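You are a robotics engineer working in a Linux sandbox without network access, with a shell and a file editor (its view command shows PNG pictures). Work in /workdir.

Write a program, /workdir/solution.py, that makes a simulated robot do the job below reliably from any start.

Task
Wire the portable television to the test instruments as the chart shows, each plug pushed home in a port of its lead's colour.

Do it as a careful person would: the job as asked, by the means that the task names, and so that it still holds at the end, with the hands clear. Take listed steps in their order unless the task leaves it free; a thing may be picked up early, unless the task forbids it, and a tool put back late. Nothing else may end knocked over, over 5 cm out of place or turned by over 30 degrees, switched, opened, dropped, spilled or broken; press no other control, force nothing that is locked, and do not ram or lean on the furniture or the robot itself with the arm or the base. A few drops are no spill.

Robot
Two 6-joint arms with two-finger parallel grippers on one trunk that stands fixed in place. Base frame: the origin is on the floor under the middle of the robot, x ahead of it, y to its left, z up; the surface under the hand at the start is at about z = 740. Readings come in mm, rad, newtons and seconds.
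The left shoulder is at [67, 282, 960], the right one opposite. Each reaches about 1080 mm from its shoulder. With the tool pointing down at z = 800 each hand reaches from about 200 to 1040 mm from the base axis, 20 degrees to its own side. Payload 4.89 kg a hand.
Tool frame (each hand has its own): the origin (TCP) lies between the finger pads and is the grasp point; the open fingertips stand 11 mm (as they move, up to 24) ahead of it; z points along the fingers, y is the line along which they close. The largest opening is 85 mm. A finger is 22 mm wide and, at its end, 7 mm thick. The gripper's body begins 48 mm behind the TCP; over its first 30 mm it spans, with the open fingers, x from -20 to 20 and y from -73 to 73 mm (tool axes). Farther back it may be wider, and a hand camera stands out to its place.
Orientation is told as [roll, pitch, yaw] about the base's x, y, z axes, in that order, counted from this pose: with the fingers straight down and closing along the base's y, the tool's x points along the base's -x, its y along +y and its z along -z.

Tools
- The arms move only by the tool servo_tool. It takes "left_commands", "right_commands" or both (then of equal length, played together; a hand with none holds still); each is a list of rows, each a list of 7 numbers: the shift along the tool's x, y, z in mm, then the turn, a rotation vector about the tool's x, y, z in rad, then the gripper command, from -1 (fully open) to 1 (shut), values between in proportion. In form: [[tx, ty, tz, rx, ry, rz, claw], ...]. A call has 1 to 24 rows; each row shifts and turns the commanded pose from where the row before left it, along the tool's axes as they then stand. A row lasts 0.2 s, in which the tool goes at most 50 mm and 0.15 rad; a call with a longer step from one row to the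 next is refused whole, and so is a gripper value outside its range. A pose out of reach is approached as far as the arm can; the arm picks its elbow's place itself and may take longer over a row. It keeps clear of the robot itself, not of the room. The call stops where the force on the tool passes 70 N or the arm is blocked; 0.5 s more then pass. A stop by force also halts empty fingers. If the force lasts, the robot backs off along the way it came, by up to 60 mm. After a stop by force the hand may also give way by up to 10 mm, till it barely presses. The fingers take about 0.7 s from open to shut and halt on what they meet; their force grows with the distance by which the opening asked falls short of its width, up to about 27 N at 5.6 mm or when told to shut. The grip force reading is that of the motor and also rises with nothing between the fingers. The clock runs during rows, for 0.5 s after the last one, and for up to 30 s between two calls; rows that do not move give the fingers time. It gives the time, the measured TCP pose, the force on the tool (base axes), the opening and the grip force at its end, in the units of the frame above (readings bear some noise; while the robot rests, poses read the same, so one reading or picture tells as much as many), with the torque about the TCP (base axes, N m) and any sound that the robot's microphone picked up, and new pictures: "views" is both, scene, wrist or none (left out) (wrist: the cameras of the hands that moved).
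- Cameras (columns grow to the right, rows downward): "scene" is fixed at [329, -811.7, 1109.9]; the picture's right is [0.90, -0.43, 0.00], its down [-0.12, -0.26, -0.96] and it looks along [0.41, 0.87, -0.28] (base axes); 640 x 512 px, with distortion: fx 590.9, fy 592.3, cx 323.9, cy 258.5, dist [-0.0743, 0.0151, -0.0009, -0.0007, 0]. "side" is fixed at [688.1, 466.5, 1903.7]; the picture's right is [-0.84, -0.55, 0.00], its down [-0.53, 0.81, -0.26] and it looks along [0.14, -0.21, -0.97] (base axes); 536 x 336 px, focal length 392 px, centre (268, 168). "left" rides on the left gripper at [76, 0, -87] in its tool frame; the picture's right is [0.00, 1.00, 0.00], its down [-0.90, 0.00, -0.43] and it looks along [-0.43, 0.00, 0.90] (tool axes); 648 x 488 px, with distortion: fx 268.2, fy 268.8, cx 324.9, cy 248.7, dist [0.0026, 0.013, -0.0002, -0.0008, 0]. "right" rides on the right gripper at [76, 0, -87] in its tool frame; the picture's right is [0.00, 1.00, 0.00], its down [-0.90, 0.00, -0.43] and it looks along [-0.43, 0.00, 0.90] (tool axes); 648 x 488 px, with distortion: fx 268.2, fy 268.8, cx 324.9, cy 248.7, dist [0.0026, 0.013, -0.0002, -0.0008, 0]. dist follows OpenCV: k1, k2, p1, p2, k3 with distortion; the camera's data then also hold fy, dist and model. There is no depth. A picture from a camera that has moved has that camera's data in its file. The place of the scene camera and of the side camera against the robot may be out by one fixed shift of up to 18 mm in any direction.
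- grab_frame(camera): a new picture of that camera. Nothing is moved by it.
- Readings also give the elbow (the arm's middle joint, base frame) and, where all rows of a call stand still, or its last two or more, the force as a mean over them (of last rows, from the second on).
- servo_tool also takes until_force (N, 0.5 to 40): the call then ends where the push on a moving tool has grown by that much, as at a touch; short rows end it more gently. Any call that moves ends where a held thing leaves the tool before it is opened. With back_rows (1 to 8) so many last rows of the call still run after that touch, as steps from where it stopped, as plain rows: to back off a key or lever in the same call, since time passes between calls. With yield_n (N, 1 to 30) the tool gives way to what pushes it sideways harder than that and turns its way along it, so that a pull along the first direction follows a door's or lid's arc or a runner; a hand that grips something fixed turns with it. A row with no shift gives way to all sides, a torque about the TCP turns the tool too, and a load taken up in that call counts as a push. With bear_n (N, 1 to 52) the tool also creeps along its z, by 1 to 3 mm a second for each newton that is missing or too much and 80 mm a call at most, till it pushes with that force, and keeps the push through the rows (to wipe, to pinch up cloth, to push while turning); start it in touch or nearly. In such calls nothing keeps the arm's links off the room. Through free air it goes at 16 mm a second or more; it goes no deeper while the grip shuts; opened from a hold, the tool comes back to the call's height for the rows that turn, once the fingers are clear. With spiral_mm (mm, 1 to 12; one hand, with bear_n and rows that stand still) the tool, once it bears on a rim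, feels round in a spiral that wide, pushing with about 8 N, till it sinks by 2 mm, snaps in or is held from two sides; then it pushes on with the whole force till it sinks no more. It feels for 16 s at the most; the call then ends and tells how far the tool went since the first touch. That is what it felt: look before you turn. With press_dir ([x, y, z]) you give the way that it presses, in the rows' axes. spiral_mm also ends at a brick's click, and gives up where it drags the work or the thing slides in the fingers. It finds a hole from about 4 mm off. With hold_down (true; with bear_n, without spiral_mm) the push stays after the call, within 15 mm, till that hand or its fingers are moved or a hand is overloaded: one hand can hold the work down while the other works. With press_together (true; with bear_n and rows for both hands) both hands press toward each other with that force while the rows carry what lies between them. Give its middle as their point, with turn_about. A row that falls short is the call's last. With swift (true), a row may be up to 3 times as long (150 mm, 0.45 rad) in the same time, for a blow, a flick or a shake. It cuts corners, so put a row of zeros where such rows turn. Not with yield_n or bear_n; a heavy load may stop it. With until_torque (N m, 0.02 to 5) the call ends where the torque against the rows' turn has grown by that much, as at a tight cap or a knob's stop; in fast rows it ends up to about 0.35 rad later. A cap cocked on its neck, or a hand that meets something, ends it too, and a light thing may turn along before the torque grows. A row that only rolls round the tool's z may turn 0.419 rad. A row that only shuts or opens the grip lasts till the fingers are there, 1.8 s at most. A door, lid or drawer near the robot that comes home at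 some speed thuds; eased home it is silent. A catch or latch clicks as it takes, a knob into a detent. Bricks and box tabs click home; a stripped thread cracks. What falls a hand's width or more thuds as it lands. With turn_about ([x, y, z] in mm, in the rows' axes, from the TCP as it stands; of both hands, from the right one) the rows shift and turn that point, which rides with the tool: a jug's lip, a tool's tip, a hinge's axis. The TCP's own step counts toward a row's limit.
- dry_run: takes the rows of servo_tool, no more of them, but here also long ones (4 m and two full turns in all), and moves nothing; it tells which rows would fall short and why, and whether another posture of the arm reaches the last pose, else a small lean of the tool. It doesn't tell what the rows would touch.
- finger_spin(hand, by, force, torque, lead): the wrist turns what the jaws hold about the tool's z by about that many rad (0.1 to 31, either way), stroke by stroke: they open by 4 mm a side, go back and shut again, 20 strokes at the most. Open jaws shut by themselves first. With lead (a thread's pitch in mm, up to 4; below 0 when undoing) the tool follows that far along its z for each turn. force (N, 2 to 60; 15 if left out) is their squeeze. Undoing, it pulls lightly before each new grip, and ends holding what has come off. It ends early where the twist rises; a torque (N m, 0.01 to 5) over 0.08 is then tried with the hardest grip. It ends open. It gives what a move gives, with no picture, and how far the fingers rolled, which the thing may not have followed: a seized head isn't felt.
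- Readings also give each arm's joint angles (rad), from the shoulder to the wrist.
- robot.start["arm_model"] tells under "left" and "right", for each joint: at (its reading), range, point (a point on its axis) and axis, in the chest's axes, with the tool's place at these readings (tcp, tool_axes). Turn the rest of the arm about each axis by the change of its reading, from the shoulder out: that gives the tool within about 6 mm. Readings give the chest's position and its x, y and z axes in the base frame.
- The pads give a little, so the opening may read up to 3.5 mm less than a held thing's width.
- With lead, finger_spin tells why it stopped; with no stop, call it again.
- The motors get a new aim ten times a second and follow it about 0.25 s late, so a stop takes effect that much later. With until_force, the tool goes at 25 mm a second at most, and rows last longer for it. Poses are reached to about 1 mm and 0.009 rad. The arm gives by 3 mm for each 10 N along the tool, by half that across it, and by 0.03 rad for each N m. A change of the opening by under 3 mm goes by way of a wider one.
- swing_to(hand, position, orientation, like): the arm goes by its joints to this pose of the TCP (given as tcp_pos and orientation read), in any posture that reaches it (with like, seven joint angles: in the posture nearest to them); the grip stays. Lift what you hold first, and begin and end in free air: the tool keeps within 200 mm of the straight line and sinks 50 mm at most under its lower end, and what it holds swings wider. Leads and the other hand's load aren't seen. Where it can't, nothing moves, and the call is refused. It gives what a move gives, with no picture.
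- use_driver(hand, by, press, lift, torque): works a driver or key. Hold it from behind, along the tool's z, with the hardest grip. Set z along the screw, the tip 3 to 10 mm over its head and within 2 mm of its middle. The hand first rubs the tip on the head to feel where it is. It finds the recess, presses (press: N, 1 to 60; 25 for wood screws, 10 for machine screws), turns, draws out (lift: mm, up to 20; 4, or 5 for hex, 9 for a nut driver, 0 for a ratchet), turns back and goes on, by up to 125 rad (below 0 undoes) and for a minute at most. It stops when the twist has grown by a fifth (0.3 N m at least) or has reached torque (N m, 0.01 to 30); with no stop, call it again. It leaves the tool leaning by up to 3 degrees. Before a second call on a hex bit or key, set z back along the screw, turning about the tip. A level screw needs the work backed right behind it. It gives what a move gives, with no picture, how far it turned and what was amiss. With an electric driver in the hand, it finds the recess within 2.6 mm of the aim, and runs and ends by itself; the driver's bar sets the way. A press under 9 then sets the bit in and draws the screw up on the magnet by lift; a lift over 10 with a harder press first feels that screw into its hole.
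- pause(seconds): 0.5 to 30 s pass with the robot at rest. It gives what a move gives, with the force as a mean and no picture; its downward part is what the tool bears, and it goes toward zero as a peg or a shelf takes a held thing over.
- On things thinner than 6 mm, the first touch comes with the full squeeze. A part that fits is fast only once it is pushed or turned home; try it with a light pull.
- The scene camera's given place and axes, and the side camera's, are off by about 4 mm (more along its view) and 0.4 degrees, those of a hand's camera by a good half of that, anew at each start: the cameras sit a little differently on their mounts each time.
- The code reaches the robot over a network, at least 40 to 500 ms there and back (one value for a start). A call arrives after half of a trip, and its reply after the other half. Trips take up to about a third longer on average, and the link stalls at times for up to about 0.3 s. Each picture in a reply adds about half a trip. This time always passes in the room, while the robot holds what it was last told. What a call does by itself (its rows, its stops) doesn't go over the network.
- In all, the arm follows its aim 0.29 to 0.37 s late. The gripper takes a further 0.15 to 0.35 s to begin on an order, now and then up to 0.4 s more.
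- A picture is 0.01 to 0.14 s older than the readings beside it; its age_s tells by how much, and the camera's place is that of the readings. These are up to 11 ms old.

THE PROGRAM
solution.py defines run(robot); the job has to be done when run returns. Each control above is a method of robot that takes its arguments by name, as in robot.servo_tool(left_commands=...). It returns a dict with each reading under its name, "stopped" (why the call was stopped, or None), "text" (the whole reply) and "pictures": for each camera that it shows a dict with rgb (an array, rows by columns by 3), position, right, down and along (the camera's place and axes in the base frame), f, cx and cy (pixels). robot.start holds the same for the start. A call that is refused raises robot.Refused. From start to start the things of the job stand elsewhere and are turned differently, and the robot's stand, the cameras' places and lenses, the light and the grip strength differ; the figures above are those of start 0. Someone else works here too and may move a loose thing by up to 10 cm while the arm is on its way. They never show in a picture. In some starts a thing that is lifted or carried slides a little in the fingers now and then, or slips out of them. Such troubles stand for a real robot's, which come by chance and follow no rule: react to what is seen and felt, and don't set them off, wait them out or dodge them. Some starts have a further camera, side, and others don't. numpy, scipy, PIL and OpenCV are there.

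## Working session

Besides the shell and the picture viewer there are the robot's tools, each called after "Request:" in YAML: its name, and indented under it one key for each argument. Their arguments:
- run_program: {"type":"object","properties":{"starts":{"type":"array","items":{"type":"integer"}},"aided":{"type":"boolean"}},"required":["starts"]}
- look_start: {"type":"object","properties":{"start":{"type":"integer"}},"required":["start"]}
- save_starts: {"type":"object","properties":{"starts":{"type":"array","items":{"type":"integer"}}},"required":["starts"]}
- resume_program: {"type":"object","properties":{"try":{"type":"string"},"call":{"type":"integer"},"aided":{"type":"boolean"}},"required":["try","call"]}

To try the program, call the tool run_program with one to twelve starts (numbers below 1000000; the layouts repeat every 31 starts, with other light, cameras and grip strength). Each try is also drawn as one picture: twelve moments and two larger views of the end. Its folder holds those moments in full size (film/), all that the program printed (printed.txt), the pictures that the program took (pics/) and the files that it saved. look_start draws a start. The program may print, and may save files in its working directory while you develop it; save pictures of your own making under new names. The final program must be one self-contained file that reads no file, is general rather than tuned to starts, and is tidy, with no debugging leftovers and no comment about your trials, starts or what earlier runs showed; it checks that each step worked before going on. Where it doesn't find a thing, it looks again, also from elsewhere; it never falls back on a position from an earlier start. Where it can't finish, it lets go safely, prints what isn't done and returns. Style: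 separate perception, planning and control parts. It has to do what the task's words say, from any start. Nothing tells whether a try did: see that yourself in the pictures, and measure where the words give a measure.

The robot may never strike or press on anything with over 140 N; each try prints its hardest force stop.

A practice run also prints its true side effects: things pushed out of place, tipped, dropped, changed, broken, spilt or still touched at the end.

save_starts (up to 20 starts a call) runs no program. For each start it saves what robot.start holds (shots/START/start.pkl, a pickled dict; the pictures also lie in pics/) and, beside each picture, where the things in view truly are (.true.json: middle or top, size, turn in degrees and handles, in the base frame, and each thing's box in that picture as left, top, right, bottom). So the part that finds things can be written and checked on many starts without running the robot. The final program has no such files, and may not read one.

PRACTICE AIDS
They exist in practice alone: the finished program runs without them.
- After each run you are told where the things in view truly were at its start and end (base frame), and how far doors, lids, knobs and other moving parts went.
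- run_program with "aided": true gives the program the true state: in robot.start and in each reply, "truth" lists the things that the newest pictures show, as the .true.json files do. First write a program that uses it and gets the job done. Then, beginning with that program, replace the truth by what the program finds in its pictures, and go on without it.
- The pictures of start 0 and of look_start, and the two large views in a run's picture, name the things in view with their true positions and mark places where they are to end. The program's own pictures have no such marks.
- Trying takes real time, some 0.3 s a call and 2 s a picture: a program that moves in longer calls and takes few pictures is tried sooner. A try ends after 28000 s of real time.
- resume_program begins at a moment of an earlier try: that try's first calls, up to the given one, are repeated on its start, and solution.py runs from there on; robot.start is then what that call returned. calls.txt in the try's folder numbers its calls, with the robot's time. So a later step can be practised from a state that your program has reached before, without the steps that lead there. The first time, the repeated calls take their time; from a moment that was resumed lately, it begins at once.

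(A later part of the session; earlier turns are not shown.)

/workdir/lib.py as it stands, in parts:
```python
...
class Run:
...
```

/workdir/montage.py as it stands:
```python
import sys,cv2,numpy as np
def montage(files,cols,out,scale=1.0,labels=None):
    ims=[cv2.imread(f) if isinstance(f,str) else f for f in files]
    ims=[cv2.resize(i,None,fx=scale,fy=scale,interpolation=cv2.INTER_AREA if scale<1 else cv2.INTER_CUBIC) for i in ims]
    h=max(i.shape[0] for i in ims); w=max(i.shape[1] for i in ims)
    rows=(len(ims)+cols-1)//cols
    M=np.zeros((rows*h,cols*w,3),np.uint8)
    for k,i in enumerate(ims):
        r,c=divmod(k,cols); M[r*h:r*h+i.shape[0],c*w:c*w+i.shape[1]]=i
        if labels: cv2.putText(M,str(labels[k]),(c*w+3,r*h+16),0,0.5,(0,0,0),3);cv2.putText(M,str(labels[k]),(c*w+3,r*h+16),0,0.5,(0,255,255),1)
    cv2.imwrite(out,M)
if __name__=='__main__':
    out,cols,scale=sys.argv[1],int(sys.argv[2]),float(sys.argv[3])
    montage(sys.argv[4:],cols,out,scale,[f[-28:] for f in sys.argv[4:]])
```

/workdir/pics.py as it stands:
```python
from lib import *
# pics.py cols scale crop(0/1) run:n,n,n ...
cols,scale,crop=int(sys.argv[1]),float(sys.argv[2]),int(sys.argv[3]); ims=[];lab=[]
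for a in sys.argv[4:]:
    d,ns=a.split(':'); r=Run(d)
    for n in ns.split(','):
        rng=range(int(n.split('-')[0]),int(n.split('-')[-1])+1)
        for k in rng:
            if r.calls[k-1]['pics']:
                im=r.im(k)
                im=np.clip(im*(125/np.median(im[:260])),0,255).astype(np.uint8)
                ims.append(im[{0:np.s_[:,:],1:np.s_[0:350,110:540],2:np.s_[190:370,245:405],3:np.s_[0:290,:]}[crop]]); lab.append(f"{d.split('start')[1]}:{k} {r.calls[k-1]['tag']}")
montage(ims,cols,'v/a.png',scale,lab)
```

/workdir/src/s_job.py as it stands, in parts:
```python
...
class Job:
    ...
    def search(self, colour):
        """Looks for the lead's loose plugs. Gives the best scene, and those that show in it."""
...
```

```bash
cd /workdir && sed -n '1,400p' runs/008_start7/log.txt | cut -c1-230 | awk 'NR>=25 && NR<=215'
```

```text
# ports [('ora', 885.5, -341.0, 0), ('blu', 885.5, -271.0, 0), ('gre', 885.3, -220.9, 0), ('ora', 884.9, -68.0, 0), ('blu', 885.0, -29.1, 0), ('gre', 885.0, 10.1, 0), ('red', 884.7, 49.1, 0), ('yel', 884.7, 88.1, 0), ('whi', 884.7
# lying {'black': [<bla 835.1 478.0 746.5 22d s0.86>, <bla 853.1 433.0 746.5 22d s0.84>], 'white': [<whi 813.2 335.3 746.5 15d s0.67>, <whi 849.2 293.3 746.5 15d s0.63>], 'yellow': [<yel 840.2 245.6 746.5 -15d s0.87>, <yel 829.7 1
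# order ['white', 'yellow', 'black', 'red', 'green', 'blue', 'orange']
25 port l t60 [824.5 127.  874.8] [  0 -30   0] F [ 0.  -0.4 -0.1] o 0.1 PIC  cpu7.1
# shift white [0.  0.1 0. ]
26 port l t62 [822.5 357.7 879.2] [  0 -30   0] F [-0.4 -0.3 -0.3] o 0.1 PIC  
# shift white [-0.   0.2  0. ]
27 local white l t64 [825.6 379.5 870.6] [ 0 -3  0] F [-0.4  0.8 -0.3] o 0.1 PIC  
28 local white l t66 [746.7 308.7 883.7] [  0 -22   0] F [ 0.7 -0.1 -0.5] o 0.1 PIC  
29 local white l t68 [825.6 236.5 874.3] [ 0 -3  0] F [-0.1 -0.1  0. ] o 0.1 PIC  
# seen [<yel 830.5 198.6 746.5 -15d s0.90>, <yel 841.0 245.1 746.5 -15d s0.89>, <bla 834.4 477.6 746.5 22d s0.85>, <bla 853.9 434.1 746.5 22d s0.82>, <whi 850.3 289.6 746.5 7d s0.78>, <whi 812.5 336.4 746.5 15d s0.77>]
# fit <whi 846.3 291.3 746.5 12d s0.78> 257 free 257 rise 0.0 pitch 0
# fit <whi 810.0 336.7 746.5 17d s0.77> 278 free 280 rise -0.5 pitch -1
# option <whi 846.3 291.3 746.5 12d s0.78> [884.7 127.1 776. ] [ 26. 238.] (26, array([0., 0., 0.]), 1)
# option <whi 810.0 336.7 746.5 17d s0.77> [884.6 356.1 776.2] [154.  12.] (26, array([0., 0., 0.]), 3)
30 above l t71 [788.8 331.4 821.4] [  0 -20  17] F [-0.3 -0.5  0.8] o 0.1   cpu1.3
31 enter l t73 [787.2 330.2 781.1] [  0 -20  17] F [ 0.3 -0.6  0.1] o 0.1   
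32 hover l t75 [787.2 330.2 781.1] [  0 -20  17] F [-0.5  0.  -0.4] o 25.9 PIC  
# held [142.9 138.5 143. ] [3.2] [298.3]
33 down l t77 [788.1 330.1 766.6] [  0 -20  17] F [ 0.6 -0.6  0.5] o 25.9   
34 shut l t79 [788.1 330.3 766.6] [  0 -20  17] F [-0.3  0.2 -0.3] o 12.9   
35 exit l t81 [788.1 331.3 776.7] [  0 -20  17] F [0.  0.6 0.6] o 12.9   
36 carry l t86 [815.8 352.4 854. ] [  0 -20   1] F [-0.9  0.3  0.9] o 12.9   
37 carry l t88 [840.3 354.6 854.1] [  0 -20  -1] F [-0.2  0.3  0.3] o 12.9   
38 aim 0 0 l t92 [848.  357.7 796.4] [  0 -20   0] F [ 0.1  0.  -0.7] o 12.9   
39 aim 0 0 l t93 [848.  357.6 796.5] [  0 -20   0] F [-0.1 -0.3 -1.8] o 12.9   
40 aim 0 0 l t94 [846.8 355.4 796.4] [  0 -20   0] F [-0.4  1.  -0.5] o 12.9   
41 aimed l t95 [846.8 355.4 796.4] [  0 -20   0] F [ 0.  -0.1  0.2] o 12.9 PIC  
42 push l t99 [861.6 356.8 796.2] [  0 -20   0] F [-0.8  0.  -0.6] o 12.9  row 17 (left hand): the force on the tool changed by as muc heard: snap 
# depth white -0.1 snap
43 pull l t101 [861.6 356.8 796.1] [  0 -20   0] F [ 0.1  0.7 -0.3] o 12.9  row 5 (left hand): the force on the tool changed by as much 
44 let go l t103 [861.6 356.8 796.1] [  0 -20  -1] F [-0.3 -0.7 -0.5] o 21.5   
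45 let go l t105 [852.3 356.3 831.4] [  0 -20  -1] F [-0.1 -0.3  0.1] o 21.5   
46 let go l t106 [840.3 355.9 863.2] [  0 -20  -1] F [-0.6  0.3 -0.2] o 21.5   
47 local white l t108 [825.4 356.9 872.9] [ 0 -3  1] F [ 0.   0.2 -0.7] o 0.0 PIC  
48 local white l t109 [746.7 288.5 884.7] [  0 -22  -1] F [-0.4 -0.1  0.3] o 0.0 PIC  
49 local white l t111 [826.5 216.1 871.3] [ 0 -3  0] F [-0.2 -0.3 -0.3] o 0.0 PIC  
# seen [<yel 830.8 198.2 746.5 -15d s0.91>, <yel 842.8 246.2 746.5 -15d s0.89>, <bla 834.7 477.2 746.5 22d s0.86>, <bla 854.2 433.7 746.5 22d s0.83>, <whi 851.8 289.5 746.5 15d s0.80>]
# fit <whi 849.2 288.3 746.5 13d s0.80> 285 free 287 rise 0.0 pitch -3
# option <whi 849.2 288.3 746.5 13d s0.80> [884.7 127.1 776. ] [25.] (26, array([0., 0., 0.]), 0)
50 above l t114 [826.2 284.9 824. ] [  0 -20  13] F [-0.4 -0.3 -0.3] o 0.0   cpu1.4
51 enter l t117 [825.1 282.5 781. ] [  0 -20  13] F [ 0.3 -0.1  0.3] o 0.0   
52 hover l t119 [825.1 282.6 780.9] [  0 -20  13] F [ 0.1 -0.7 -0.2] o 26.3 PIC  
# held [135.  129.3 132. ] [4.2] [331.3]
53 down l t121 [828.7 282.9 767.6] [  0 -20  13] F [-0.1 -0.3  0. ] o 26.3   
54 shut l t123 [828.7 282.9 767.5] [  0 -20  13] F [0.5 0.1 0.1] o 12.9   
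55 exit l t124 [828.8 283.1 777.9] [  0 -20  13] F [-0.4 -0.3 -0.4] o 12.9   
56 carry l t130 [822.9 238.8 846.7] [  0 -20  10] F [-0.7 -0.3  0.5] o 12.9   
57 carry l t136 [827.1 126.1 845.7] [  0 -20   0] F [0.7 0.6 0.3] o 12.9   
58 carry l t137 [843.7 125.6 846. ] [  0 -20   0] F [-1.4 -0.4 -1.1] o 12.7   
59 aim 0 0 l t140 [849.8 127.1 796.6] [  0 -20   0] F [-0.1  0.3 -0.5] o 12.7   
60 aim 0 0 l t142 [849.8 126.9 796.6] [  0 -20   0] F [0.1 0.6 0.1] o 12.7   
61 aim 0 0 l t143 [848.1 126.9 796.5] [  0 -20   0] F [0.1 0.9 0.9] o 12.7   
62 aimed l t144 [848.2 126.9 796.4] [  0 -20   0] F [ 0.4 -0.5 -0.3] o 12.7 PIC  
63 push l t148 [863.2 127.1 797.1] [  0 -20   0] F [-0.8 -0.1 -0.6] o 12.7  row 17 (left hand): the force on the tool changed by as muc heard: snap 
# depth white -0.4 snap
64 pull l t149 [862.9 127.3 796.9] [  0 -21   0] F [0.7 0.4 0.9] o 12.7  row 4 (left hand): the force on the tool changed by as much 
65 let go l t151 [862.9 127.4 797.6] [  0 -21   0] F [-0.1 -0.1 -0.2] o 20.6   
66 let go l t153 [852.9 127.5 832.5] [  0 -21   0] F [0.2 0.2 0.7] o 21.1   
67 let go l t154 [841.9 128.  865.6] [  0 -21   0] F [-0.5 -0.8  0.1] o 20.5   
# order ['yellow', 'black', 'red', 'green', 'blue', 'orange']
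68 port l t156 [820.5  88.2 877.9] [  0 -30   0] F [0.5 0.1 0. ] o 0.0 PIC  
# shift yellow [-0.  -0.2  0. ]
69 port l t158 [822.3 310.8 873.6] [  0 -30   0] F [-0.1 -0.1  0.6] o 0.0 PIC  
# shift yellow [-0.2 -0.   0. ]
70 local yellow l t160 [825.8 297.6 872.7] [ 0 -3  0] F [-1.1 -0.2 -0.6] o 0.0 PIC  
71 local yellow l t161 [746.7 228.9 881.6] [  0 -22   0] F [0.6 0.  0.1] o 0.0 PIC  
72 local yellow l t163 [827.  157.6 873.4] [ 0 -3  0] F [-0.1 -0.2  0.5] o 0.0 PIC  
# seen [<red 817.2 29.3 746.5 7d s0.87>, <red 811.2 75.8 746.5 7d s0.86>, <yel 836.4 119.9 746.5 -15d s0.63>]
73 local yellow l t165 [825.7 193.7 872.2] [ 0 -3  0] F [-0.5 -0.7  0.1] o 0.0 PIC  
74 local yellow l t167 [746.4 124.5 883.8] [  0 -22   0] F [ 0.2  0.7 -0.3] o 0.0 PIC  
75 local yellow l t168 [823.7  54.3 867.6] [ 0 -3  0] F [-0.5  0.1  0.9] o 0.0 PIC  
# seen [<red 816.8 29.1 746.5 7d s0.90>, <red 812.3 77.1 746.5 7d s0.89>, <gre 775.0 -47.7 746.5 0d s0.89>, <yel 865.4 119.4 746.5 -22d s0.70>, <yel 836.0 119.7 746.5 -15d s0.66>]
# fit <yel 864.7 119.7 746.5 -21d s0.70> 288 free 302 rise 1.5 pitch -7
# fit <yel 836.3 120.8 746.5 -14d s0.66> 364 free 364 rise 0.5 pitch 1
# option <yel 864.7 119.7 746.5 -21d s0.70> [884.5 311.1 776.2] [162.  29.] (26, array([-2.4, 26.7,  0. ]), 178)
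# option <yel 836.3 120.8 746.5 -14d s0.66> [884.7  88.1 776. ] [ 10. 150.] (26, array([ -2.9, -11.7,   0. ]), 214)
76 local yellow l t171 [825.2  90.  874.4] [ 0 -3  0] F [-0.5  0.4 -0.3] o 0.0 PIC  cpu1.2
77 local yellow l t173 [747.6 160.1 883.4] [  0 -22   0] F [0.6 0.1 0. ] o 0.0 PIC  
78 local yellow l t174 [826.8 228.2 871.3] [ 0 -3  0] F [-0.5 -0.2 -0.2] o 0.0 PIC  
# seen [<red 816.8 29.1 746.5 7d s0.89>, <red 812.3 77.1 746.5 7d s0.89>, <gre 775.0 -47.7 746.5 0d s0.88>, <yel 836.0 119.7 746.5 -15d s0.63>, <yel 866.9 117.9 746.5 -22d s0.62>]
# drag [864.7 119.7 746.5] (array([768.8, 138.8, 764.5]), 40, array([672.3, 112.9, 772.5]), <yel 769.9 116.4 746.5 2d s0.00>)
79 cable l t178 [767.5 139.8 819.8] [  0   0 -14] F [ 1.  -0.5  0.1] o 14.9   cpu2.2
80 cable l t182 [770.2 139.5 764.4] [  0   0 -14] F [-0.5  0.6  0.7] o 14.9   
81 cable l t185 [770.2 139.5 764.4] [  0   0 -14] F [0.4 0.3 0.3] o 2.8   
82 drag l t190 [671.4 113.  769.8] [0 0 2] F [-0.7  0.   0.3] o 2.8   
83 drag l t191 [671.8 113.1 766.5] [0 0 2] F [-1.6 -0.1 -0.9] o 2.8 PIC  
84 let go l t193 [671.6 113.1 765.8] [0 0 2] F [ 0.1 -0.2 -0.5] o 20.7   
85 let go l t196 [671.6 112.8 824.7] [0 0 2] F [ 0.7 -0.4 -0.2] o 20.7   
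86 let go l t198 [661.9 112.3 865.4] [0 0 2] F [ 0.5  0.4 -0.2] o 20.7   
87 local yellow l t200 [823.1  48.2 871.8] [ 0 -3  0] F [-0.5 -0.5 -0.6] o 0.2 PIC  
88 local yellow l t201 [747.7 122.9 881.2] [  0 -22   0] F [-0.1  0.4 -0.7] o 0.2 PIC  
89 local yellow l t203 [826.8 189.5 872.2] [ 0 -3  0] F [-0.1  0.9 -0.3] o 0.2 PIC  
# seen [<yel 731.1 77.5 746.5 -30d s0.90>, <red 818.3 29.3 746.5 7d s0.90>, <red 812.3 77.3 746.5 7d s0.88>, <gre 775.0 -47.5 746.5 0d s0.88>, <yel 865.4 118.1 746.5 -22d s0.75>]
# fit <yel 731.1 78.0 746.5 -30d s0.90> 503 free 503 rise 0.0 pitch 0
# fit <yel 867.2 117.8 746.5 -22d s0.75> 249 free 261 rise 1.0 pitch -6
# option <yel 731.1 78.0 746.5 -30d s0.90> [884.7  88.1 776. ] [ 24. 162.] (26, array([ 9. , 15.6,  0. ]), 35)
# option <yel 867.2 117.8 746.5 -22d s0.75> [884.5 311.1 776.2] [127.  29.] (26, array([-7.4, 29.1,  0. ]), 157)
90 above l t206 [720.9 104.  824.7] [  0 -20 -30] F [-0.2  0.9  0.8] o 0.2   cpu1.3
91 enter l t210 [710.2  90.5 782.4] [  0 -20 -30] F [ 0.1 -0.3 -0.2] o 0.2   
92 hover l t212 [710.2  90.5 782.4] [  0 -20 -30] F [-0.4 -0.9 -0.6] o 26.0 PIC  
# held [81.5 62.2 15.1] [81.5] [42.6]
93 down l t214 [712.3  89.6 766.8] [  0 -20 -30] F [-0.2 -0.1  1.6] o 26.0   
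94 shut l t216 [712.3  89.6 766.8] [  0 -20 -30] F [-0.5 -0.8  0.4] o 12.5   
95 exit l t218 [720.1 105.9 777.3] [  0 -20 -30] F [ 0.1 -0.2 -0.2] o 12.5   
96 carry l t224 [810.6  89.3 798.5] [  0 -20  -3] F [ 0.2 -1.  -0.5] o 12.5   
97 carry l t226 [838.7  88.5 797.6] [  0 -20   0] F [ 0.2  0.8 -0.2] o 12.5   
98 aim 0 0 l t227 [842.9  89.3 796.1] [  0 -20   0] F [ 1.3  0.9 -0.6] o 12.5   
99 aim 0 0 l t228 [843.2  89.4 796.2] [  0 -20   0] F [-0.2 -0.3  0. ] o 12.5   
100 aimed l t229 [843.2  89.4 796.2] [  0 -20   0] F [-0.6 -0.3 -0.7] o 12.5 PIC  
101 push l t234 [862.8  88.4 796.8] [  0 -20   0] F [-0.6  0.5  0.6] o 12.5  row 21 (left hand): the force on the tool changed by as muc heard: snap 
# depth yellow -0.1 snap
102 pull l t235 [862.8  88.5 796.7] [  0 -20   0] F [ 0.1  0.  -0.1] o 12.5  row 6 (left hand): the force on the tool changed by as much 
103 let go l t237 [862.8  88.5 796.7] [  0 -20   0] F [-0.1 -0.5  0. ] o 21.6   
104 let go l t240 [851.4  89.  831.1] [  0 -20   0] F [-0.6  0.9  0.9] o 21.6   
105 let go l t241 [841.5  90.4 864.4] [  0 -20   0] F [-0.7  1.1 -0.3] o 21.6   
106 local yellow l t242 [825.8  54.5 873.3] [ 0 -3  0] F [0.2 1.5 0.2] o 0.0 PIC  
107 local yellow l t244 [748.7 124.3 882.9] [  0 -22   0] F [-0.9 -0.4 -0.4] o 0.0 PIC  
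108 local yellow l t246 [824.  197.3 871.3] [ 0 -3  0] F [-0.4  0.1 -1.1] o 0.0 PIC  
# seen [<gre 774.9 -48.2 746.5 0d s0.89>, <red 816.8 28.6 746.5 7d s0.88>, <red 810.8 76.6 746.5 7d s0.82>, <yel 868.4 117.4 746.5 -22d s0.72>]
# fit <yel 866.5 116.3 746.5 -28d s0.72> 249 free 278 rise 2.0 pitch -9
# option <yel 866.2 116.7 745.8 -24d s0.72> [884.5 311.1 776.2] [30.] None
109 local yellow l t248 [824.2 230.3 873. ] [ 0 -3  0] F [-0.1 -0.2 -0.5] o 0.0 PIC  cpu1.1
110 local yellow l t249 [745.2 159.1 882.6] [  0 -22   0] F [-0.1  0.9 -0.1] o 0.0 PIC  
111 local yellow l t251 [826.2  92.1 871.6] [ 0 -3  0] F [-0.4 -0.9  1. ] o 0.0 PIC  
# seen [<gre 774.4 -48.2 746.5 0d s0.88>, <red 817.7 28.6 746.5 7d s0.88>, <red 811.7 76.6 746.5 7d s0.82>]
# drag [866.2 116.7 745.8] (array([696.2, 164. , 787.5]), 96, array([609.6, 114. , 795.5]), <yel 786.1 115.8 746.5 1d s0.00>)
112 cable l t257 [696.7 166.2 840.9] [ 0  0 70] F [0.2 0.2 0. ] o 14.7   cpu2.2
113 cable l t260 [697.4 163.2 788.4] [ 0  0 71] F [0.  0.1 0.1] o 14.7   
114 cable l t262 [697.4 163.2 788.3] [ 0  0 71] F [-0.2 -0.1 -0.4] o 0.0   
115 let go l t264 [697.4 163.2 788.3] [ 0  0 71] F [ 0.3  0.2 -0.2] o 20.7   
116 let go l t267 [696.9 162.9 824.4] [ 0  0 71] F [ 0.3 -0.5  0.8] o 20.7   
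117 let go l t268 [685.5 163.  863.5] [ 0  0 71] F [-0.5  0.2 -0.2] o 20.7   
118 local yellow l t271 [826.5 128.7 874.5] [ 0 -3  0] F [ 0.   0.8 -0.4] o 0.0 PIC  
119 local yellow l t272 [747.1 202.  881.2] [  0 -22   0] F [-0.4  0.4 -0.9] o 0.0 PIC  
120 local yellow l t274 [825.  268.4 873. ] [ 0 -3  0] F [ 0.1 -0.1  0.7] o 0.0 PIC  
# seen [<red 817.5 29.0 746.5 7d s0.88>, <red 811.5 77.0 746.5 7d s0.79>]
121 local yellow l t277 [823.6 279.1 871.7] [ 0 -3  0] F [ 0.1 -0.1  0.3] o 0.0 PIC  cpu1.2
122 local yellow l t278 [749.  349.3 885.4] [  0 -22   0] F [0.9 0.1 0. ] o 0.0 PIC  
123 local yellow l t280 [826.1 420.9 871.9] [ 0 -3  0] F [ 0.8 -0.4 -0.4] o 0.0 PIC  
# seen [<bla 835.7 478.3 746.5 22d s0.83>, <bla 855.2 434.8 746.5 22d s0.82>]
124 local yellow l t282 [764.5 418.  870.9] [ 0 -3  0] F [0.7 0.5 0.4] o 0.0 PIC  cpu1.1
125 local yellow l t284 [686.4 348.8 883.3] [  0 -22   0] F [-0.1 -0.1 -1. ] o 0.0 PIC  
126 local yellow l t286 [765.3 281.7 871.2] [ 0 -3  0] F [-0.5 -0.4 -0.7] o 0.0 PIC  
# seen []
127 local yellow l t288 [765.4 269.6 871.7] [ 0 -3  0] F [-0.1  0.1  0.1] o 0.0 PIC  cpu1.0
128 local yellow l t290 [685.2 199.1 881.5] [  0 -22   0] F [-0.1  0.1  0.8] o 0.0 PIC  
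129 local yellow l t291 [767.2 127.4 872.7] [ 0 -3  0] F [-0.8 -0.6  0.5] o 0.0 PIC  
# seen []
130 local yellow l t294 [816.4 120.1 872.7] [ 0 -3  0] F [ 0.6 -0.4 -0.4] o 0.0 PIC  
131 local yellow l t295 [738.   51.2 883.2] [  0 -22   0] F [ 0.4 -0.4 -0.7] o 0.0 PIC  
132 local yellow l t297 [813.6 -20.  869.8] [ 0 -3  0] F [1.1 0.9 0.3] o 0.0 PIC  
# seen [<red 817.3 28.9 746.5 7d s0.90>, <red 812.8 76.9 746.5 7d s0.90>, <gre 775.5 -47.9 746.5 0d s0.89>, <gre 774.0 -95.9 746.5 0d s0.88>]
133 local yellow l t301 [816.3 430.5 874.1] [ 0 -3  0] F [-0.2 -0.4 -0.3] o 0.0 PIC  
134 local yellow l t303 [738.  498.7 881.8] [  0 -22   0] F [ 0.3 -0.5  0. ] o 0.0 PIC  
135 local yellow l t304 [803.2 556.1 873. ] [ 0 -6  0] F [ 0.4 -0.2  0. ] o 0.0 PIC row 4 (left hand): the arm was blocked; the commanded pose  
# seen [<bla 836.1 479.5 746.5 22d s0.79>, <bla 852.6 434.5 746.5 22d s0.74>, <bla 776.5 452.2 746.5 -150d s0.42>, <bla 794.5 408.7 746.5 -150d s0.40>]
136 local yellow l t308 [808.1 157.  871.2] [ 0 -3  0] F [ 0.5 -0.2  0.5] o 0.0 PIC  
137 local yellow l t310 [730.6  90.3 885.6] [  0 -22   0] F [ 0.   0.6 -0.4] o 0.0 PIC  
138 local yellow l t311 [807.2  16.7 869.5] [ 0 -3  0] F [0.2 0.3 1.1] o 0.0 PIC  
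# seen [<red 818.2 28.9 746.5 7d s0.90>, <gre 774.8 -47.9 746.5 0d s0.89>, <red 812.2 76.9 746.5 7d s0.89>, <gre 773.3 -95.9 746.5 0d s0.88>]
# drag [838.   88.6 774. ] (array([778.5, 100. , 774.5]), 28, array([709.2, 140. , 782.5]), <yel 765.5 117.5 746.5 -22d s0.00>)
139 cable l t316 [777.8 100.8 830.9] [  0   0 -33] F [-0.1 -0.3 -0.6] o 14.8   cpu1.8
140 cable l t319 [778.7 100.  773.8] [  0   0 -33] F [0.5 0.2 0.1] o 14.8   
141 cable l t322 [778.7 100.  773.7] [  0   0 -33] F [ 0.8  0.3 -1.1] o 2.0   
142 drag l t323 [776.4 102.3 783. ] [  1   0 -32] F [ 1.6  0.  -0.1] o 2.0 PIC row 5 (left hand): the force on the tool changed by as much 
143 let go l t326 [775.2 102.3 782.6] [  0   0 -32] F [ 0.4 -0.5 -0.4] o 20.6   
144 let go l t328 [776.1 101.4 824.9] [  0   0 -32] F [ 0.   0.1 -0.6] o 20.9   
145 let go l t330 [766.3 101.3 865. ] [  0   0 -32] F [0.4 0.1 0. ] o 20.8   
146 local yellow l t332 [825.  129.8 872.9] [ 0 -3  0] F [-0.4  0.3 -1. ] o 0.0 PIC  
147 local yellow l t333 [747.  198.8 881.4] [  0 -22   0] F [-0.4  0.1  0.3] o 0.0 PIC  
148 local yellow l t335 [824.7 272.1 871.4] [ 0 -3  0] F [-0.6  0.  -0.8] o 0.0 PIC  
# seen [<red 816.5 28.7 746.5 7d s0.88>, <red 810.5 76.7 746.5 7d s0.81>]
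149 local yellow l t337 [825.2 278.3 872.4] [ 0 -3  0] F [0.2 0.6 0.1] o 0.0 PIC  cpu1.0
150 local yellow l t339 [749.9 349.8 882.3] [  0 -22   0] F [ 0.2 -0.3  0.1] o 0.0 PIC  
151 local yellow l t340 [821.4 418.4 872.1] [ 0 -3  0] F [ 0.7 -1.3  0.6] o 0.0 PIC  
# seen [<bla 835.0 478.4 746.5 22d s0.84>, <bla 853.0 433.4 746.5 22d s0.83>]
152 local yellow l t343 [766.  418.4 873.9] [ 0 -3  0] F [-0.1  1.2  0.7] o 0.0 PIC  
153 local yellow l t344 [685.1 351.1 883.5] [  0 -22   0] F [ 0.4 -0.7  1. ] o 0.0 PIC  
154 local yellow l t346 [766.9 278.8 873. ] [ 0 -3  0] F [-0.7 -0.3 -1. ] o 0.0 PIC  
# seen []
155 local yellow l t348 [764.8 269.8 872.5] [ 0 -3  0] F [ 0.8  0.4 -0.6] o 0.0 PIC  cpu1.0
156 local yellow l t350 [687.8 200.1 881.6] [  0 -22   0] F [ 0.6 -0.9 -1.3] o 0.0 PIC  
157 local yellow l t352 [765.5 127.7 869.9] [ 0 -3  0] F [ 0.4 -0.2  0.8] o 0.0 PIC  
# seen [<red 806.8 75.2 746.5 7d s0.78>]
158 local yellow l t354 [814.8 120.9 872.1] [ 0 -3  0] F [ 0.4 -0.4  0.4] o 0.0 PIC  cpu1.0
159 local yellow l t356 [736.   50.5 884.9] [  0 -22   0] F [-0.2  0.5 -0.4] o 0.0 PIC  
160 local yellow l t357 [817.  -21.5 870.5] [ 0 -3  0] F [0.2 0.7 0.8] o 0.0 PIC  
# seen [<red 811.2 76.1 746.5 7d s0.89>, <red 818.7 29.6 746.5 7d s0.89>, <gre 773.9 -95.2 746.5 0d s0.87>, <gre 775.4 -48.7 746.5 0d s0.86>]
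161 local yellow l t362 [814.3 431.5 871.2] [ 0 -3  0] F [ 0.  -1.2  0.7] o 0.0 PIC  cpu1.1
162 local yellow l t363 [739.8 498.8 883.7] [  0 -22   0] F [ 0.1  0.1 -0.6] o 0.0 PIC  
```

```bash
cd /workdir && python3 pics.py 3 0.75 3 008_start7:27-29,47-49,70-75,87-89,106-108
```

```text
(no output)
```

View /workdir/v/a.png

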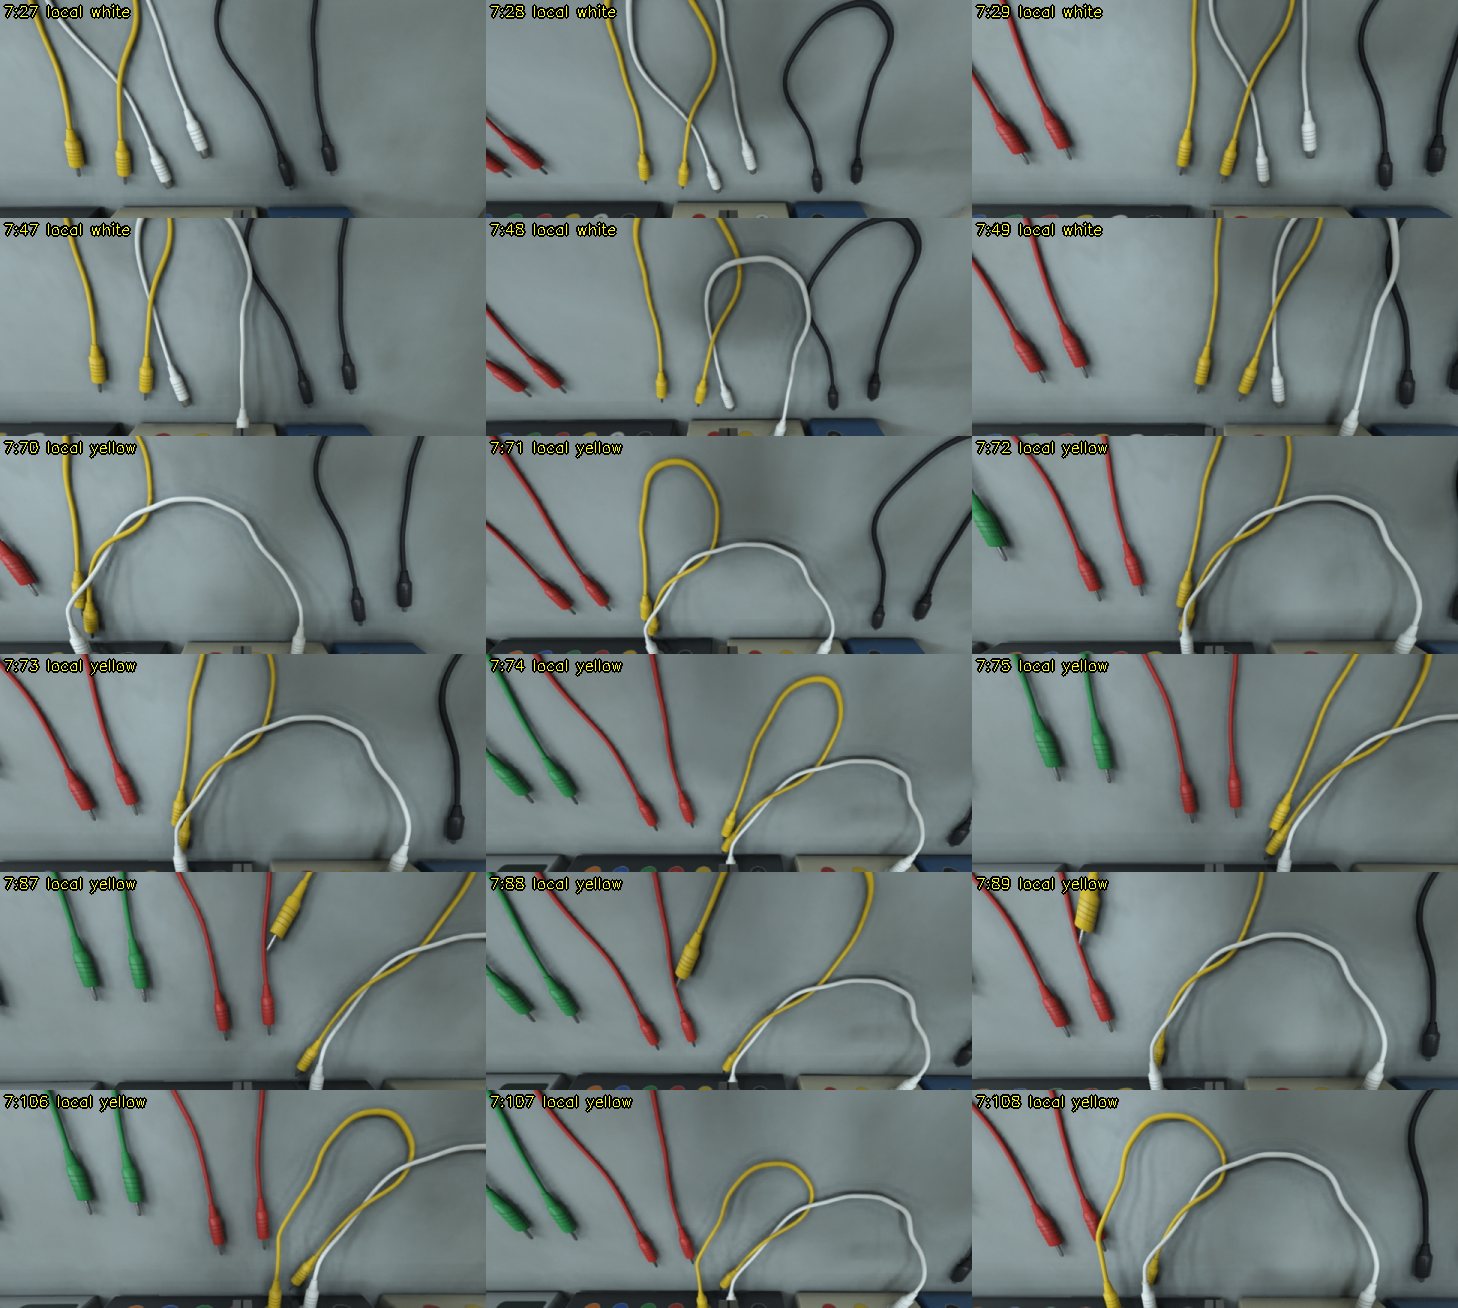

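```bash
cd /workdir && show(){ awk -v a=$2 -v b=$3 '($1+0>0){n=$1} n>=a && n<=b' runs/008_start$1/log.txt | cut -c1-170 | sed 's/(left hand): the force on the tool changed by as.*heard/ heard/; s/(right hand): the force on the tool changed by as.*heard/ heard/'; echo; }; show 0 412 445; show 3 158 175; show 9 292 308
```

```text
412 carry r t897 [816.8 -95.7 814.7] [ -1 -20   5] F [ 0.3  0.3 -0.1] o 12.6   
413 carry r t900 [838.7 -66.1 814.1] [  0 -20   0] F [-0.3 -0.3  0.1] o 12.6   
414 aim 0 0 r t902 [843.2 -67.5 796.9] [  0 -20   0] F [-0.9  0.  -0.2] o 12.6   
415 aim 0 0 r t903 [843.2 -67.5 796.9] [  0 -20   0] F [ 0.2  0.1 -0.7] o 12.6   
416 aim 0 0 r t904 [843.7 -66.5 795.8] [  0 -20   0] F [-0.6 -1.3  0. ] o 12.6   
417 aimed r t905 [843.7 -66.5 795.9] [  0 -20   0] F [-0.1  0.   0.2] o 12.6 PIC  
418 push r t908 [859.6 -67.1 796.3] [  0 -20   0] F [ 3.3  0.5 -0.1] o 12.6  row 16 (right hand): the force on the tool changed by as mu 
419 push r t912 [864.3 -67.1 796. ] [  0 -19   0] F [-19.7  -6.    2.4] o 12.6   heard: snap 
# depth orange 1.1 snap
420 pull r t914 [864.2 -67.2 795.9] [  0 -19   0] F [-11.7  -4.5   2.2] o 12.6   
421 back r t916 [847.4 -66.  795.8] [  0 -20   0] F [-0.4  0.5  0.3] o 12.6   heard: pop 
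422 aim 0 2.2 r t917 [844.2 -66.5 798.7] [  0 -20   0] F [ 0.1 -0.5  0. ] o 12.6   
423 aim 0 2.2 r t918 [844.2 -66.5 798.5] [  0 -20   0] F [ 0.4  0.3 -0.5] o 12.6   
424 aimed r t919 [844.2 -66.4 798.5] [  0 -20   0] F [ 0.   0.2 -0.7] o 12.6 PIC  
425 push r t924 [862.1 -67.3 796.5] [  0 -20   0] F [ 5.3  0.  -3.3] o 12.6  row 18 (right hand): the force on the tool changed by as mu 
426 push r t926 [864.2 -66.9 796.1] [  0 -19   0] F [-17.9  -3.9  -0.3] o 12.6   heard: snap 
# depth orange 1.2 snap
427 pull r t929 [864.1 -67.  795.8] [  0 -20   0] F [-5.5 -2.1 -3. ] o 12.6   
428 back r t931 [846.7 -66.8 797.3] [  0 -20   0] F [-0.2  0.1  0.5] o 12.6   heard: pop 
429 aim 0 -2.2 r t932 [843.8 -66.5 794.2] [  0 -20   0] F [ 0.3 -0.5 -0.4] o 12.6   
430 aim 0 -2.2 r t933 [843.8 -66.6 794.1] [  0 -20   0] F [-0.1  0.7 -0.3] o 12.6   
431 aimed r t934 [843.8 -66.5 794.1] [  0 -20   0] F [ 0.4 -0.6 -0.2] o 12.6 PIC  
432 push r t936 [850.4 -66.6 794.1] [  0 -19   0] F [-1.8  0.4  0.2] o 12.6  row 10 (right hand): the force on the tool changed by as mu 
# depth orange -12.6 
433 back r t938 [844.8 -66.8 794.1] [  0 -20   0] F [-0.9  1.1  0.2] o 12.6   
434 aim 2 0 r t938 [843.2 -65.  796. ] [  0 -20   0] F [ 0.3 -0.1  1. ] o 12.6   
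435 aim 2 0 r t939 [843.1 -65.  795.9] [  0 -20   0] F [ 0.1 -0.2 -0.3] o 12.6   
436 aim 2 0 r t940 [843.7 -64.  795.6] [  0 -20   0] F [-0.3  0.6 -0.6] o 12.6   
437 aimed r t941 [843.7 -64.  795.7] [  0 -20   0] F [ 1.1 -0.1 -0.1] o 12.6 PIC  
438 push r t944 [850.2 -63.3 796.7] [  0 -20   0] F [-2.1 -0.9  0.4] o 12.6  row 10 (right hand): the force on the tool changed by as mu 
# depth orange -12.6 
439 back r t945 [844.9 -63.2 796.8] [  0 -20   0] F [-0.8 -0.7 -0.1] o 12.6   
440 aim -2 0 r t946 [843.1 -69.3 795.7] [  0 -20   0] F [-0.1  0.5 -0.9] o 12.6   
441 aim -2 0 r t947 [843.1 -69.3 795.6] [  0 -20   0] F [-0.3 -0.2  0.7] o 12.6   
442 aim -2 0 r t948 [843.4 -68.2 795.6] [  0 -20   0] F [ 0.3 -0.7  0. ] o 12.6   
443 aimed r t949 [843.4 -68.2 795.7] [  0 -20   0] F [ 1.6 -0.2 -1.3] o 12.6 PIC  
444 push r t954 [864.3 -67.7 796. ] [  0 -20   0] F [-0.9 -0.7 -1.6] o 12.6  row 22  heard: snap 
# depth orange 1.5 snap
445 pull r t956 [864.3 -67.8 796.1] [  0 -20   0] F [-1.3 -0.1 -0.5] o 12.6  row 6 (right hand): the force on the tool changed by as muc 

158 aim 0 0 l t368 [846.8  76.1 796.3] [  0 -20   0] F [ 0.  -0.1  0.4] o 13.0   
159 aim 0 0 l t369 [847.1  77.  796.4] [  0 -20   0] F [-0.2  0.3  0.2] o 13.0   
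160 aimed l t370 [847.1  77.  796.4] [  0 -20   0] F [ 1.5 -0.5 -0.7] o 13.0 PIC  
161 push l t374 [860.3  77.3 796. ] [  0 -20   0] F [ 6.7 -0.6 -0.9] o 13.0  row 14 (left hand): the force on the tool changed by as muc 
162 push l t377 [862.8  77.3 796.1] [  0 -19   0] F [-18.8   3.    2.8] o 13.0   heard: snap 
# depth white 0.4 snap
163 pull l t379 [862.8  77.2 796. ] [  0 -19   0] F [-9.   0.7  0.3] o 13.0   
164 back l t381 [850.4  77.8 796.2] [  0 -20   0] F [0.  0.5 0.2] o 13.0   heard: pop 
165 aim 0 2.2 l t382 [847.6  76.4 799. ] [  0 -20   0] F [ 0.  -0.1 -0.4] o 13.0   
166 aim 0 2.2 l t383 [847.6  76.5 799. ] [  0 -20   0] F [-0.4 -0.2  0.2] o 13.0   
167 aim 0 2.2 l t384 [846.9  76.4 798.9] [  0 -20   0] F [0.4 0.9 0.6] o 13.0   
168 aimed l t385 [846.9  76.5 798.8] [  0 -20   0] F [ 0.3  0.1 -0.3] o 13.0 PIC  
169 push l t388 [852.7  76.9 797.6] [  0 -20   0] F [-0.9 -0.1 -0.5] o 13.0  row 10 (left hand): the force on the tool changed by as muc 
# depth white -9.3 
170 back l t389 [847.   76.8 798.9] [  0 -20   0] F [-0.1 -0.1  0.1] o 13.0   
171 aim 0 -2.2 l t390 [847.2  76.5 794.1] [  0 -20   0] F [-0.4 -0.3 -0.1] o 13.0   
172 aim 0 -2.2 l t391 [847.2  76.4 794.1] [  0 -20   0] F [ 0.3 -0.6 -0.2] o 13.0   
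173 aimed l t392 [847.2  76.4 794.1] [  0 -20   0] F [ 1.1  0.1 -0.2] o 13.0 PIC  
174 push l t395 [859.   77.2 794.5] [  0 -19   0] F [2.1 0.2 0.3] o 13.0  row 14 (left hand): the force on the tool changed by as muc 
175 push l t398 [862.6  77.3 794.6] [  0 -19   1] F [-2.1  1.2  2.1] o 13.0  row 13  heard: snap 
# depth white 0.4 snap

292 aim 0 0 r t665 [ 842.2 -270.   796.5] [  0 -20   0] F [ 0.3  0.  -0.4] o 13.1   
293 aim 0 0 r t666 [ 843.  -269.2  796.4] [  0 -20   0] F [-0.3  1.  -0.6] o 13.1   
294 aimed r t667 [ 843.  -269.2  796.4] [  0 -20   0] F [ 0.5  0.1 -0.6] o 13.1 PIC  
295 push r t671 [ 859.  -269.6  795.8] [  0 -20  -1] F [ 3.3 -1.9 -1.3] o 13.1  row 16 (right hand): the force on the tool changed by as mu 
296 push r t674 [ 864.1 -270.1  795.5] [  0 -19   0] F [-20.6  -3.8   1.5] o 13.1   heard: snap 
# depth green 1.6 snap
297 pull r t676 [ 863.9 -270.1  795.3] [  0 -19   0] F [-10.2  -3.7   1. ] o 13.1   
298 back r t678 [ 847.4 -268.9  796.3] [  0 -20   0] F [-0.3 -0.1 -0.5] o 13.1   heard: pop 
299 aim 0 2.2 r t680 [ 843.4 -269.6  797.3] [  0 -20   0] F [0.4 0.3 0.1] o 13.1   
300 aim 0 2.2 r t680 [ 843.4 -269.5  797.1] [  0 -20   0] F [1.1 1.  0.1] o 13.1   
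301 aim 0 2.2 r t682 [ 843.5 -269.8  798.9] [  0 -20   0] F [ 1.3  0.5 -0.2] o 13.1   
302 aimed r t683 [ 843.4 -269.8  798.9] [  0 -20   0] F [-0.1  0.  -0.7] o 13.1 PIC  
303 push r t686 [ 850.2 -269.2  799. ] [  0 -19   0] F [-0.9  0.  -0.2] o 13.1  row 10 (right hand): the force on the tool changed by as mu 
# depth green -12.2 
304 back r t687 [ 844.1 -270.   799.2] [  0 -20   0] F [-0.2  1.6 -0.7] o 13.1   
305 aim 0 -2.2 r t688 [ 843.2 -269.3  793.7] [  0 -20   0] F [-0.4 -0.3 -0.4] o 13.1   
306 aim 0 -2.2 r t689 [ 843.2 -269.3  793.8] [  0 -20   0] F [ 0.1  0.3 -0.2] o 13.1   
307 aimed r t690 [ 843.2 -269.3  793.8] [  0 -20   0] F [-0.2  0.   0. ] o 13.1 PIC  
308 push r t694 [ 861.5 -270.   795.1] [  0 -20  -1] F [ 5.  -2.1 -0.4] o 13.1  row 18 (right hand): the force on the tool changed by as mu 
```

```bash
cd /workdir && ls runs | tr '\n' ' '; python3 - <<'E'
from lib import *
import collections
for d in sorted(glob.glob('runs/008*')):
    r=Run(d)
    out=[]
    for a,b in zip(r.calls,r.calls[1:]):
        if b['tag']=='pull':
            h=b['hand']; t=b['stopped'] or ''
            import re
            m=re.search(r'row (\d+)',t)
            out.append(f"{m.group(1) if m else '-'}/{b[h+'_tcp_pos'][0]-a[h+'_tcp_pos'][0]:.1f}/{b[h+'_ft_force'][0]:.1f}")
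    print(d,' '.join(out))
print(b['text'])
c=[c for c in r.calls if c['tag']=='pull'][0]; print(c['text'])
c=[c for c in r.calls if c['tag']=='push'][0]; print(c['text'])
E
```

```text
002_start0 003_start0 003_start10 003_start4 004_start0 005_start0 006_start1 006_start12 006_start15 006_start2 006_start4 006_start6 006_start8 006_start9 007_start0 007_start1 007_start2 007_start3 007_start4 007_start5 007_start6 007_start7 008_start0 008_start1 008_start3 008_start6 008_start7 008_start9 runs/008_start0 4/-0.2/-0.1 5/-0.1/-0.4 6/0.0/-0.5 5/0.0/-0.5 6/-0.1/-0.1 6/-0.3/0.6 5/-0.2/-1.0 7/-0.4/0.2 5/-0.1/0.4 5/-0.1/0.1 4/-0.3/0.7 5/0.0/0.0 5/-0.2/1.1 -/-0.1/-11.7 -/-0.1/-5.5 6/0.0/-1.3
runs/008_start1 9/-0.1/-1.4 6/-0.2/0.5 7/-0.2/0.8 5/-0.1/-0.5 6/-0.1/0.6 6/-0.2/-0.9 5/-0.3/-1.1 5/0.0/-0.3 5/0.0/-0.3 5/-0.2/-0.1 6/-0.2/0.2 2/0.0/-0.6 6/-0.1/-0.2 3/0.1/1.4
runs/008_start3 5/-0.2/-1.1 3/0.0/-0.6 4/0.0/0.6 6/-0.2/-0.5 6/-0.2/-0.3 -/0.0/-9.0 7/-0.3/0.9 3/-0.1/-0.3 2/-0.4/0.2 4/-0.4/-0.1 5/0.0/-0.7 5/-0.1/-0.5 5/-0.1/0.1 5/-0.1/0.1 7/0.0/0.2
runs/008_start6 4/-0.3/1.0 4/-0.3/0.3 9/-0.2/-0.4 3/-0.1/-0.1 5/-0.3/-1.1 4/-0.3/-1.8 3/-0.1/-2.1 5/-0.1/-0.7 7/-0.3/0.0 4/-0.3/1.0 4/-0.1/-0.5 4/-0.1/-0.3 3/-0.1/-0.9 9/-4.2/-5.1
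runs/008_start7 5/0.0/0.1 4/-0.3/0.7 6/0.0/0.1 4/-0.2/-0.2 7/-0.2/-0.3 6/-0.2/-0.3 3/-0.2/-0.4 6/-0.3/0.3 6/-0.2/0.0 7/-0.2/-0.4 4/-0.2/1.1 6/-0.3/-0.6
runs/008_start9 5/-0.3/-0.8 4/-0.1/-0.5 3/0.0/0.5 4/0.0/-0.1 5/0.0/-0.2 4/0.0/0.0 5/-0.1/0.4 3/-0.1/-0.9 3/0.0/-0.6 3/-0.3/0.3 3/-0.1/-0.6 -/-0.2/-10.2 4/-0.1/-2.3 9/0.1/-1.5 4/-0.3/-1.1
time_s: 836.3
left_tcp_pos: [497.7, 397.9, 1021.0]
left_orientation: [-0.002, -0.011, 0.0]
left_ft_force: [0.3, -0.8, 0.2]
left_wrist_torque: [0.0, -0.01, -0.03]
left_opening: 0.0
left_grip_force: 20.1
left_joint angles: [-0.262, -0.14, 0.0, 2.018, 1.888, 1.567, -0.262]
left_elbow: [5.8, 402.0, 1381.4]
right_tcp_pos: [498.3, -397.5, 1020.9]
right_orientation: [0.003, 0.002, 0.004]
right_ft_force: [0.6, 0.2, 0.1]
right_wrist_torque: [0.0, -0.01, 0.0]
right_opening: 0.1
right_grip_force: 19.5
right_joint angles: [-0.26, -0.131, 0.0, 2.009, 1.876, 1.569, -0.264]
right_elbow: [9.7, -400.0, 1380.5]
left joints allow a turn about the tool's z of: [2.793, -3.316]
chest position: [-0.3, 0.2, 960.1]
chest axes: [[1.0, 0.0001, 0.0], [-0.0001, 1.0, -0.0001], [0.0, 0.0001, 1.0]]
time_s: 99.4
left_tcp_pos: [862.7, 306.5, 797.1]
left_orientation: [0.003, -0.351, 0.0]
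left_ft_force: [-0.8, 0.0, -1.8]
left_wrist_torque: [0.03, 0.03, 0.02]
left_opening: 12.8
left_grip_force: 23.6
left_joint angles: [-0.028, 0.853, 0.0, 1.408, 2.611, 1.566, -0.026]
left_elbow: [381.2, 422.0, 1239.0]
right_tcp_pos: [501.8, -402.4, 1021.8]
right_orientation: [0.0, 0.005, 0.002]
right_ft_force: [-0.2, -0.1, -1.1]
right_wrist_torque: [-0.01, 0.01, -0.01]
right_opening: 0.0
right_grip_force: 18.3
right_joint angles: [-0.267, -0.122, 0.0, 1.997, 1.871, 1.573, -0.271]
right_elbow: [13.3, -399.6, 1385.1]
left joints allow a turn about the tool's z of: [2.967, -2.967]
chest position: [-0.2, 0.1, 960.1]
chest axes: [[1.0, 0.0, -0.0001], [0.0, 1.0, 0.0], [0.0001, 0.0, 1.0]]
stopped in row 5 (left hand): the force on the tool changed by as much as was asked; the commanded pose now lies on the row's line, as far along as the tool got
time_s: 97.7
left_tcp_pos: [863.0, 306.6, 797.0]
left_orientation: [0.001, -0.341, 0.0]
left_ft_force: [-1.0, 0.6, 0.7]
left_wrist_torque: [0.04, 0.04, 0.05]
left_opening: 12.8
left_grip_force: 23.2
left_joint angles: [-0.028, 0.853, 0.0, 1.4, 2.595, 1.564, -0.026]
left_elbow: [381.0, 421.0, 1240.4]
right_tcp_pos: [501.8, -402.4, 1021.8]
right_orientation: [0.0, 0.005, 0.002]
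right_ft_force: [0.3, 0.1, 0.1]
right_wrist_torque: [-0.02, 0.01, 0.03]
right_opening: 0.0
right_grip_force: 18.6
right_joint angles: [-0.267, -0.122, 0.0, 1.997, 1.871, 1.573, -0.271]
right_elbow: [13.3, -399.6, 1385.1]
left joints allow a turn about the tool's z of: [2.967, -2.967]
chest position: [-0.1, 0.1, 960.1]
chest axes: [[1.0, 0.0, 0.0], [0.0, 1.0, 0.0], [0.0, 0.0, 1.0]]
heard: snap
stopped in row 16 (left hand): the force on the tool changed by as much as was asked; the commanded pose now lies on the row's line, as far along as the tool got
```

```bash
cd /workdir && cat > show.sh <<'E'
#!/bin/bash
# show.sh run a b
awk -v a=$2 -v b=$3 '($1+0>0){n=$1} n>=a && n<=b' runs/$1/log.txt | sed -E 's/\((left|right) hand\): the force on the tool changed by as[a-z ]*(heard|$|cpu)/! \2/; s/ +/ /g; s/\[ /[/g' | cut -c1-${4:-220}; echo
E
chmod +x show.sh; grep -n "depth" runs/008_start6/log.txt | tail -3; n=$(grep -B1 "depth" runs/008_start6/log.txt | tail -2 | head -1 | cut -d' ' -f1); ./show.sh 008_start6 $((n-12)) $((n+5)); grep -B1 "depth red" runs/008_start6/log.txt | cut -c1-60
```

```text
451:# depth green -2.1 snap
482:# depth orange -1.1 snap
508:# depth orange -2.9 snap
373 enter r t862 [817. -333.8 781.9] [0 -20 4] F [-0.1 -0.6 -0.8] o 0.3 
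374 hover r t865 [816.9 -334. 781.9] [0 -20 4] F [0.3 -1.4 0.5] o 25.5 PIC 
# held [140.6 69.8 20.9] [85.1] [24.5]
375 down r t867 [818.1 -333.5 766.3] [0 -20 4] F [-0.3 -0.4 0.4] o 26.2 
376 shut r t870 [818.1 -333.5 766.7] [0 -20 4] F [0.3 -1.6 1.4] o 12.8 
377 exit r t872 [811.6 -332.8 776.5] [0 -20 4] F [0.7 0.6 -0.4] o 12.8 
378 carry r t877 [814.5 -293.3 853.9] [0 -20 3] F [0.7 -0.4 -0.4] o 12.8 
379 carry r t883 [818.6 -175.5 855. ] [0 -20 1] F [0.8 0.5 -0.1] o 12.8 
380 carry r t887 [839.3 -118. 854.2] [0 -20 0] F [-0.1 -0.1 0. ] o 12.8 
381 aim 0 0 r t891 [841.7 -116.4 797.1] [0 -20 0] F [0. 0.4 0.3] o 12.8 
382 aim 0 0 r t892 [841.6 -116.3 797.1] [0 -20 0] F [0. -0.3 0. ] o 12.8 
383 aim 0 0 r t893 [843. -115.8 796.5] [0 -20 0] F [0.5 0.7 -0.3] o 12.8 
384 aimed r t894 [843. -115.9 796.4] [0 -20 0] F [-0.1 1.1 -0.1] o 12.8 PIC 
385 push r t898 [859.1 -117.1 795.8] [0 -20 0] F [6.6 -1.6 -0.7] o 12.8 row 15 ! heard: snap 
# depth orange -2.9 snap
386 pull r t901 [854.9 -116.7 795.9] [0 -20 0] F [-5.1 -1.8 1.7] o 12.8 row 9 ! 
387 let go r t904 [854.9 -116.7 795.9] [0 -20 0] F [0. -0.6 0.4] o 20.8 
388 let go r t906 [846. -116.1 831.4] [0 -20 0] F [-0.3 -0.4 0.3] o 20.8 
389 let go r t907 [835.4 -115. 865.6] [0 -20 0] F [-0.1 -0.2 0.2] o 20.8 
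390 final r t909 [823.1 -259.7 870.5] [0 -3 0] F [0.6 -0.2 -0.4] o 0.0 PIC 

187 push l t455 [863.1 216.9 796. ] [  0 -19  -1] F [-1.8 -2
# depth red -1.1 snap
--
206 push l t495 [846.5   2.4 796.6] [  0 -20   0] F [-2.1  0
# depth red -15.0 
--
211 push l t503 [846.7   2.3 799.3] [  0 -20   0] F [-1.6  0
# depth red -14.8 
--
217 push l t511 [846.6   2.8 794.9] [  0 -19   0] F [-3.3 -0
# depth red -15.0 
--
223 push l t519 [846.5   5.  796.5] [  0 -20   0] F [-1.4  0
# depth red -15.1 
--
229 push l t530 [860.2  -0.3 797.3] [  0 -19   0] F [-1.  -0
# depth red -1.4 snap
```

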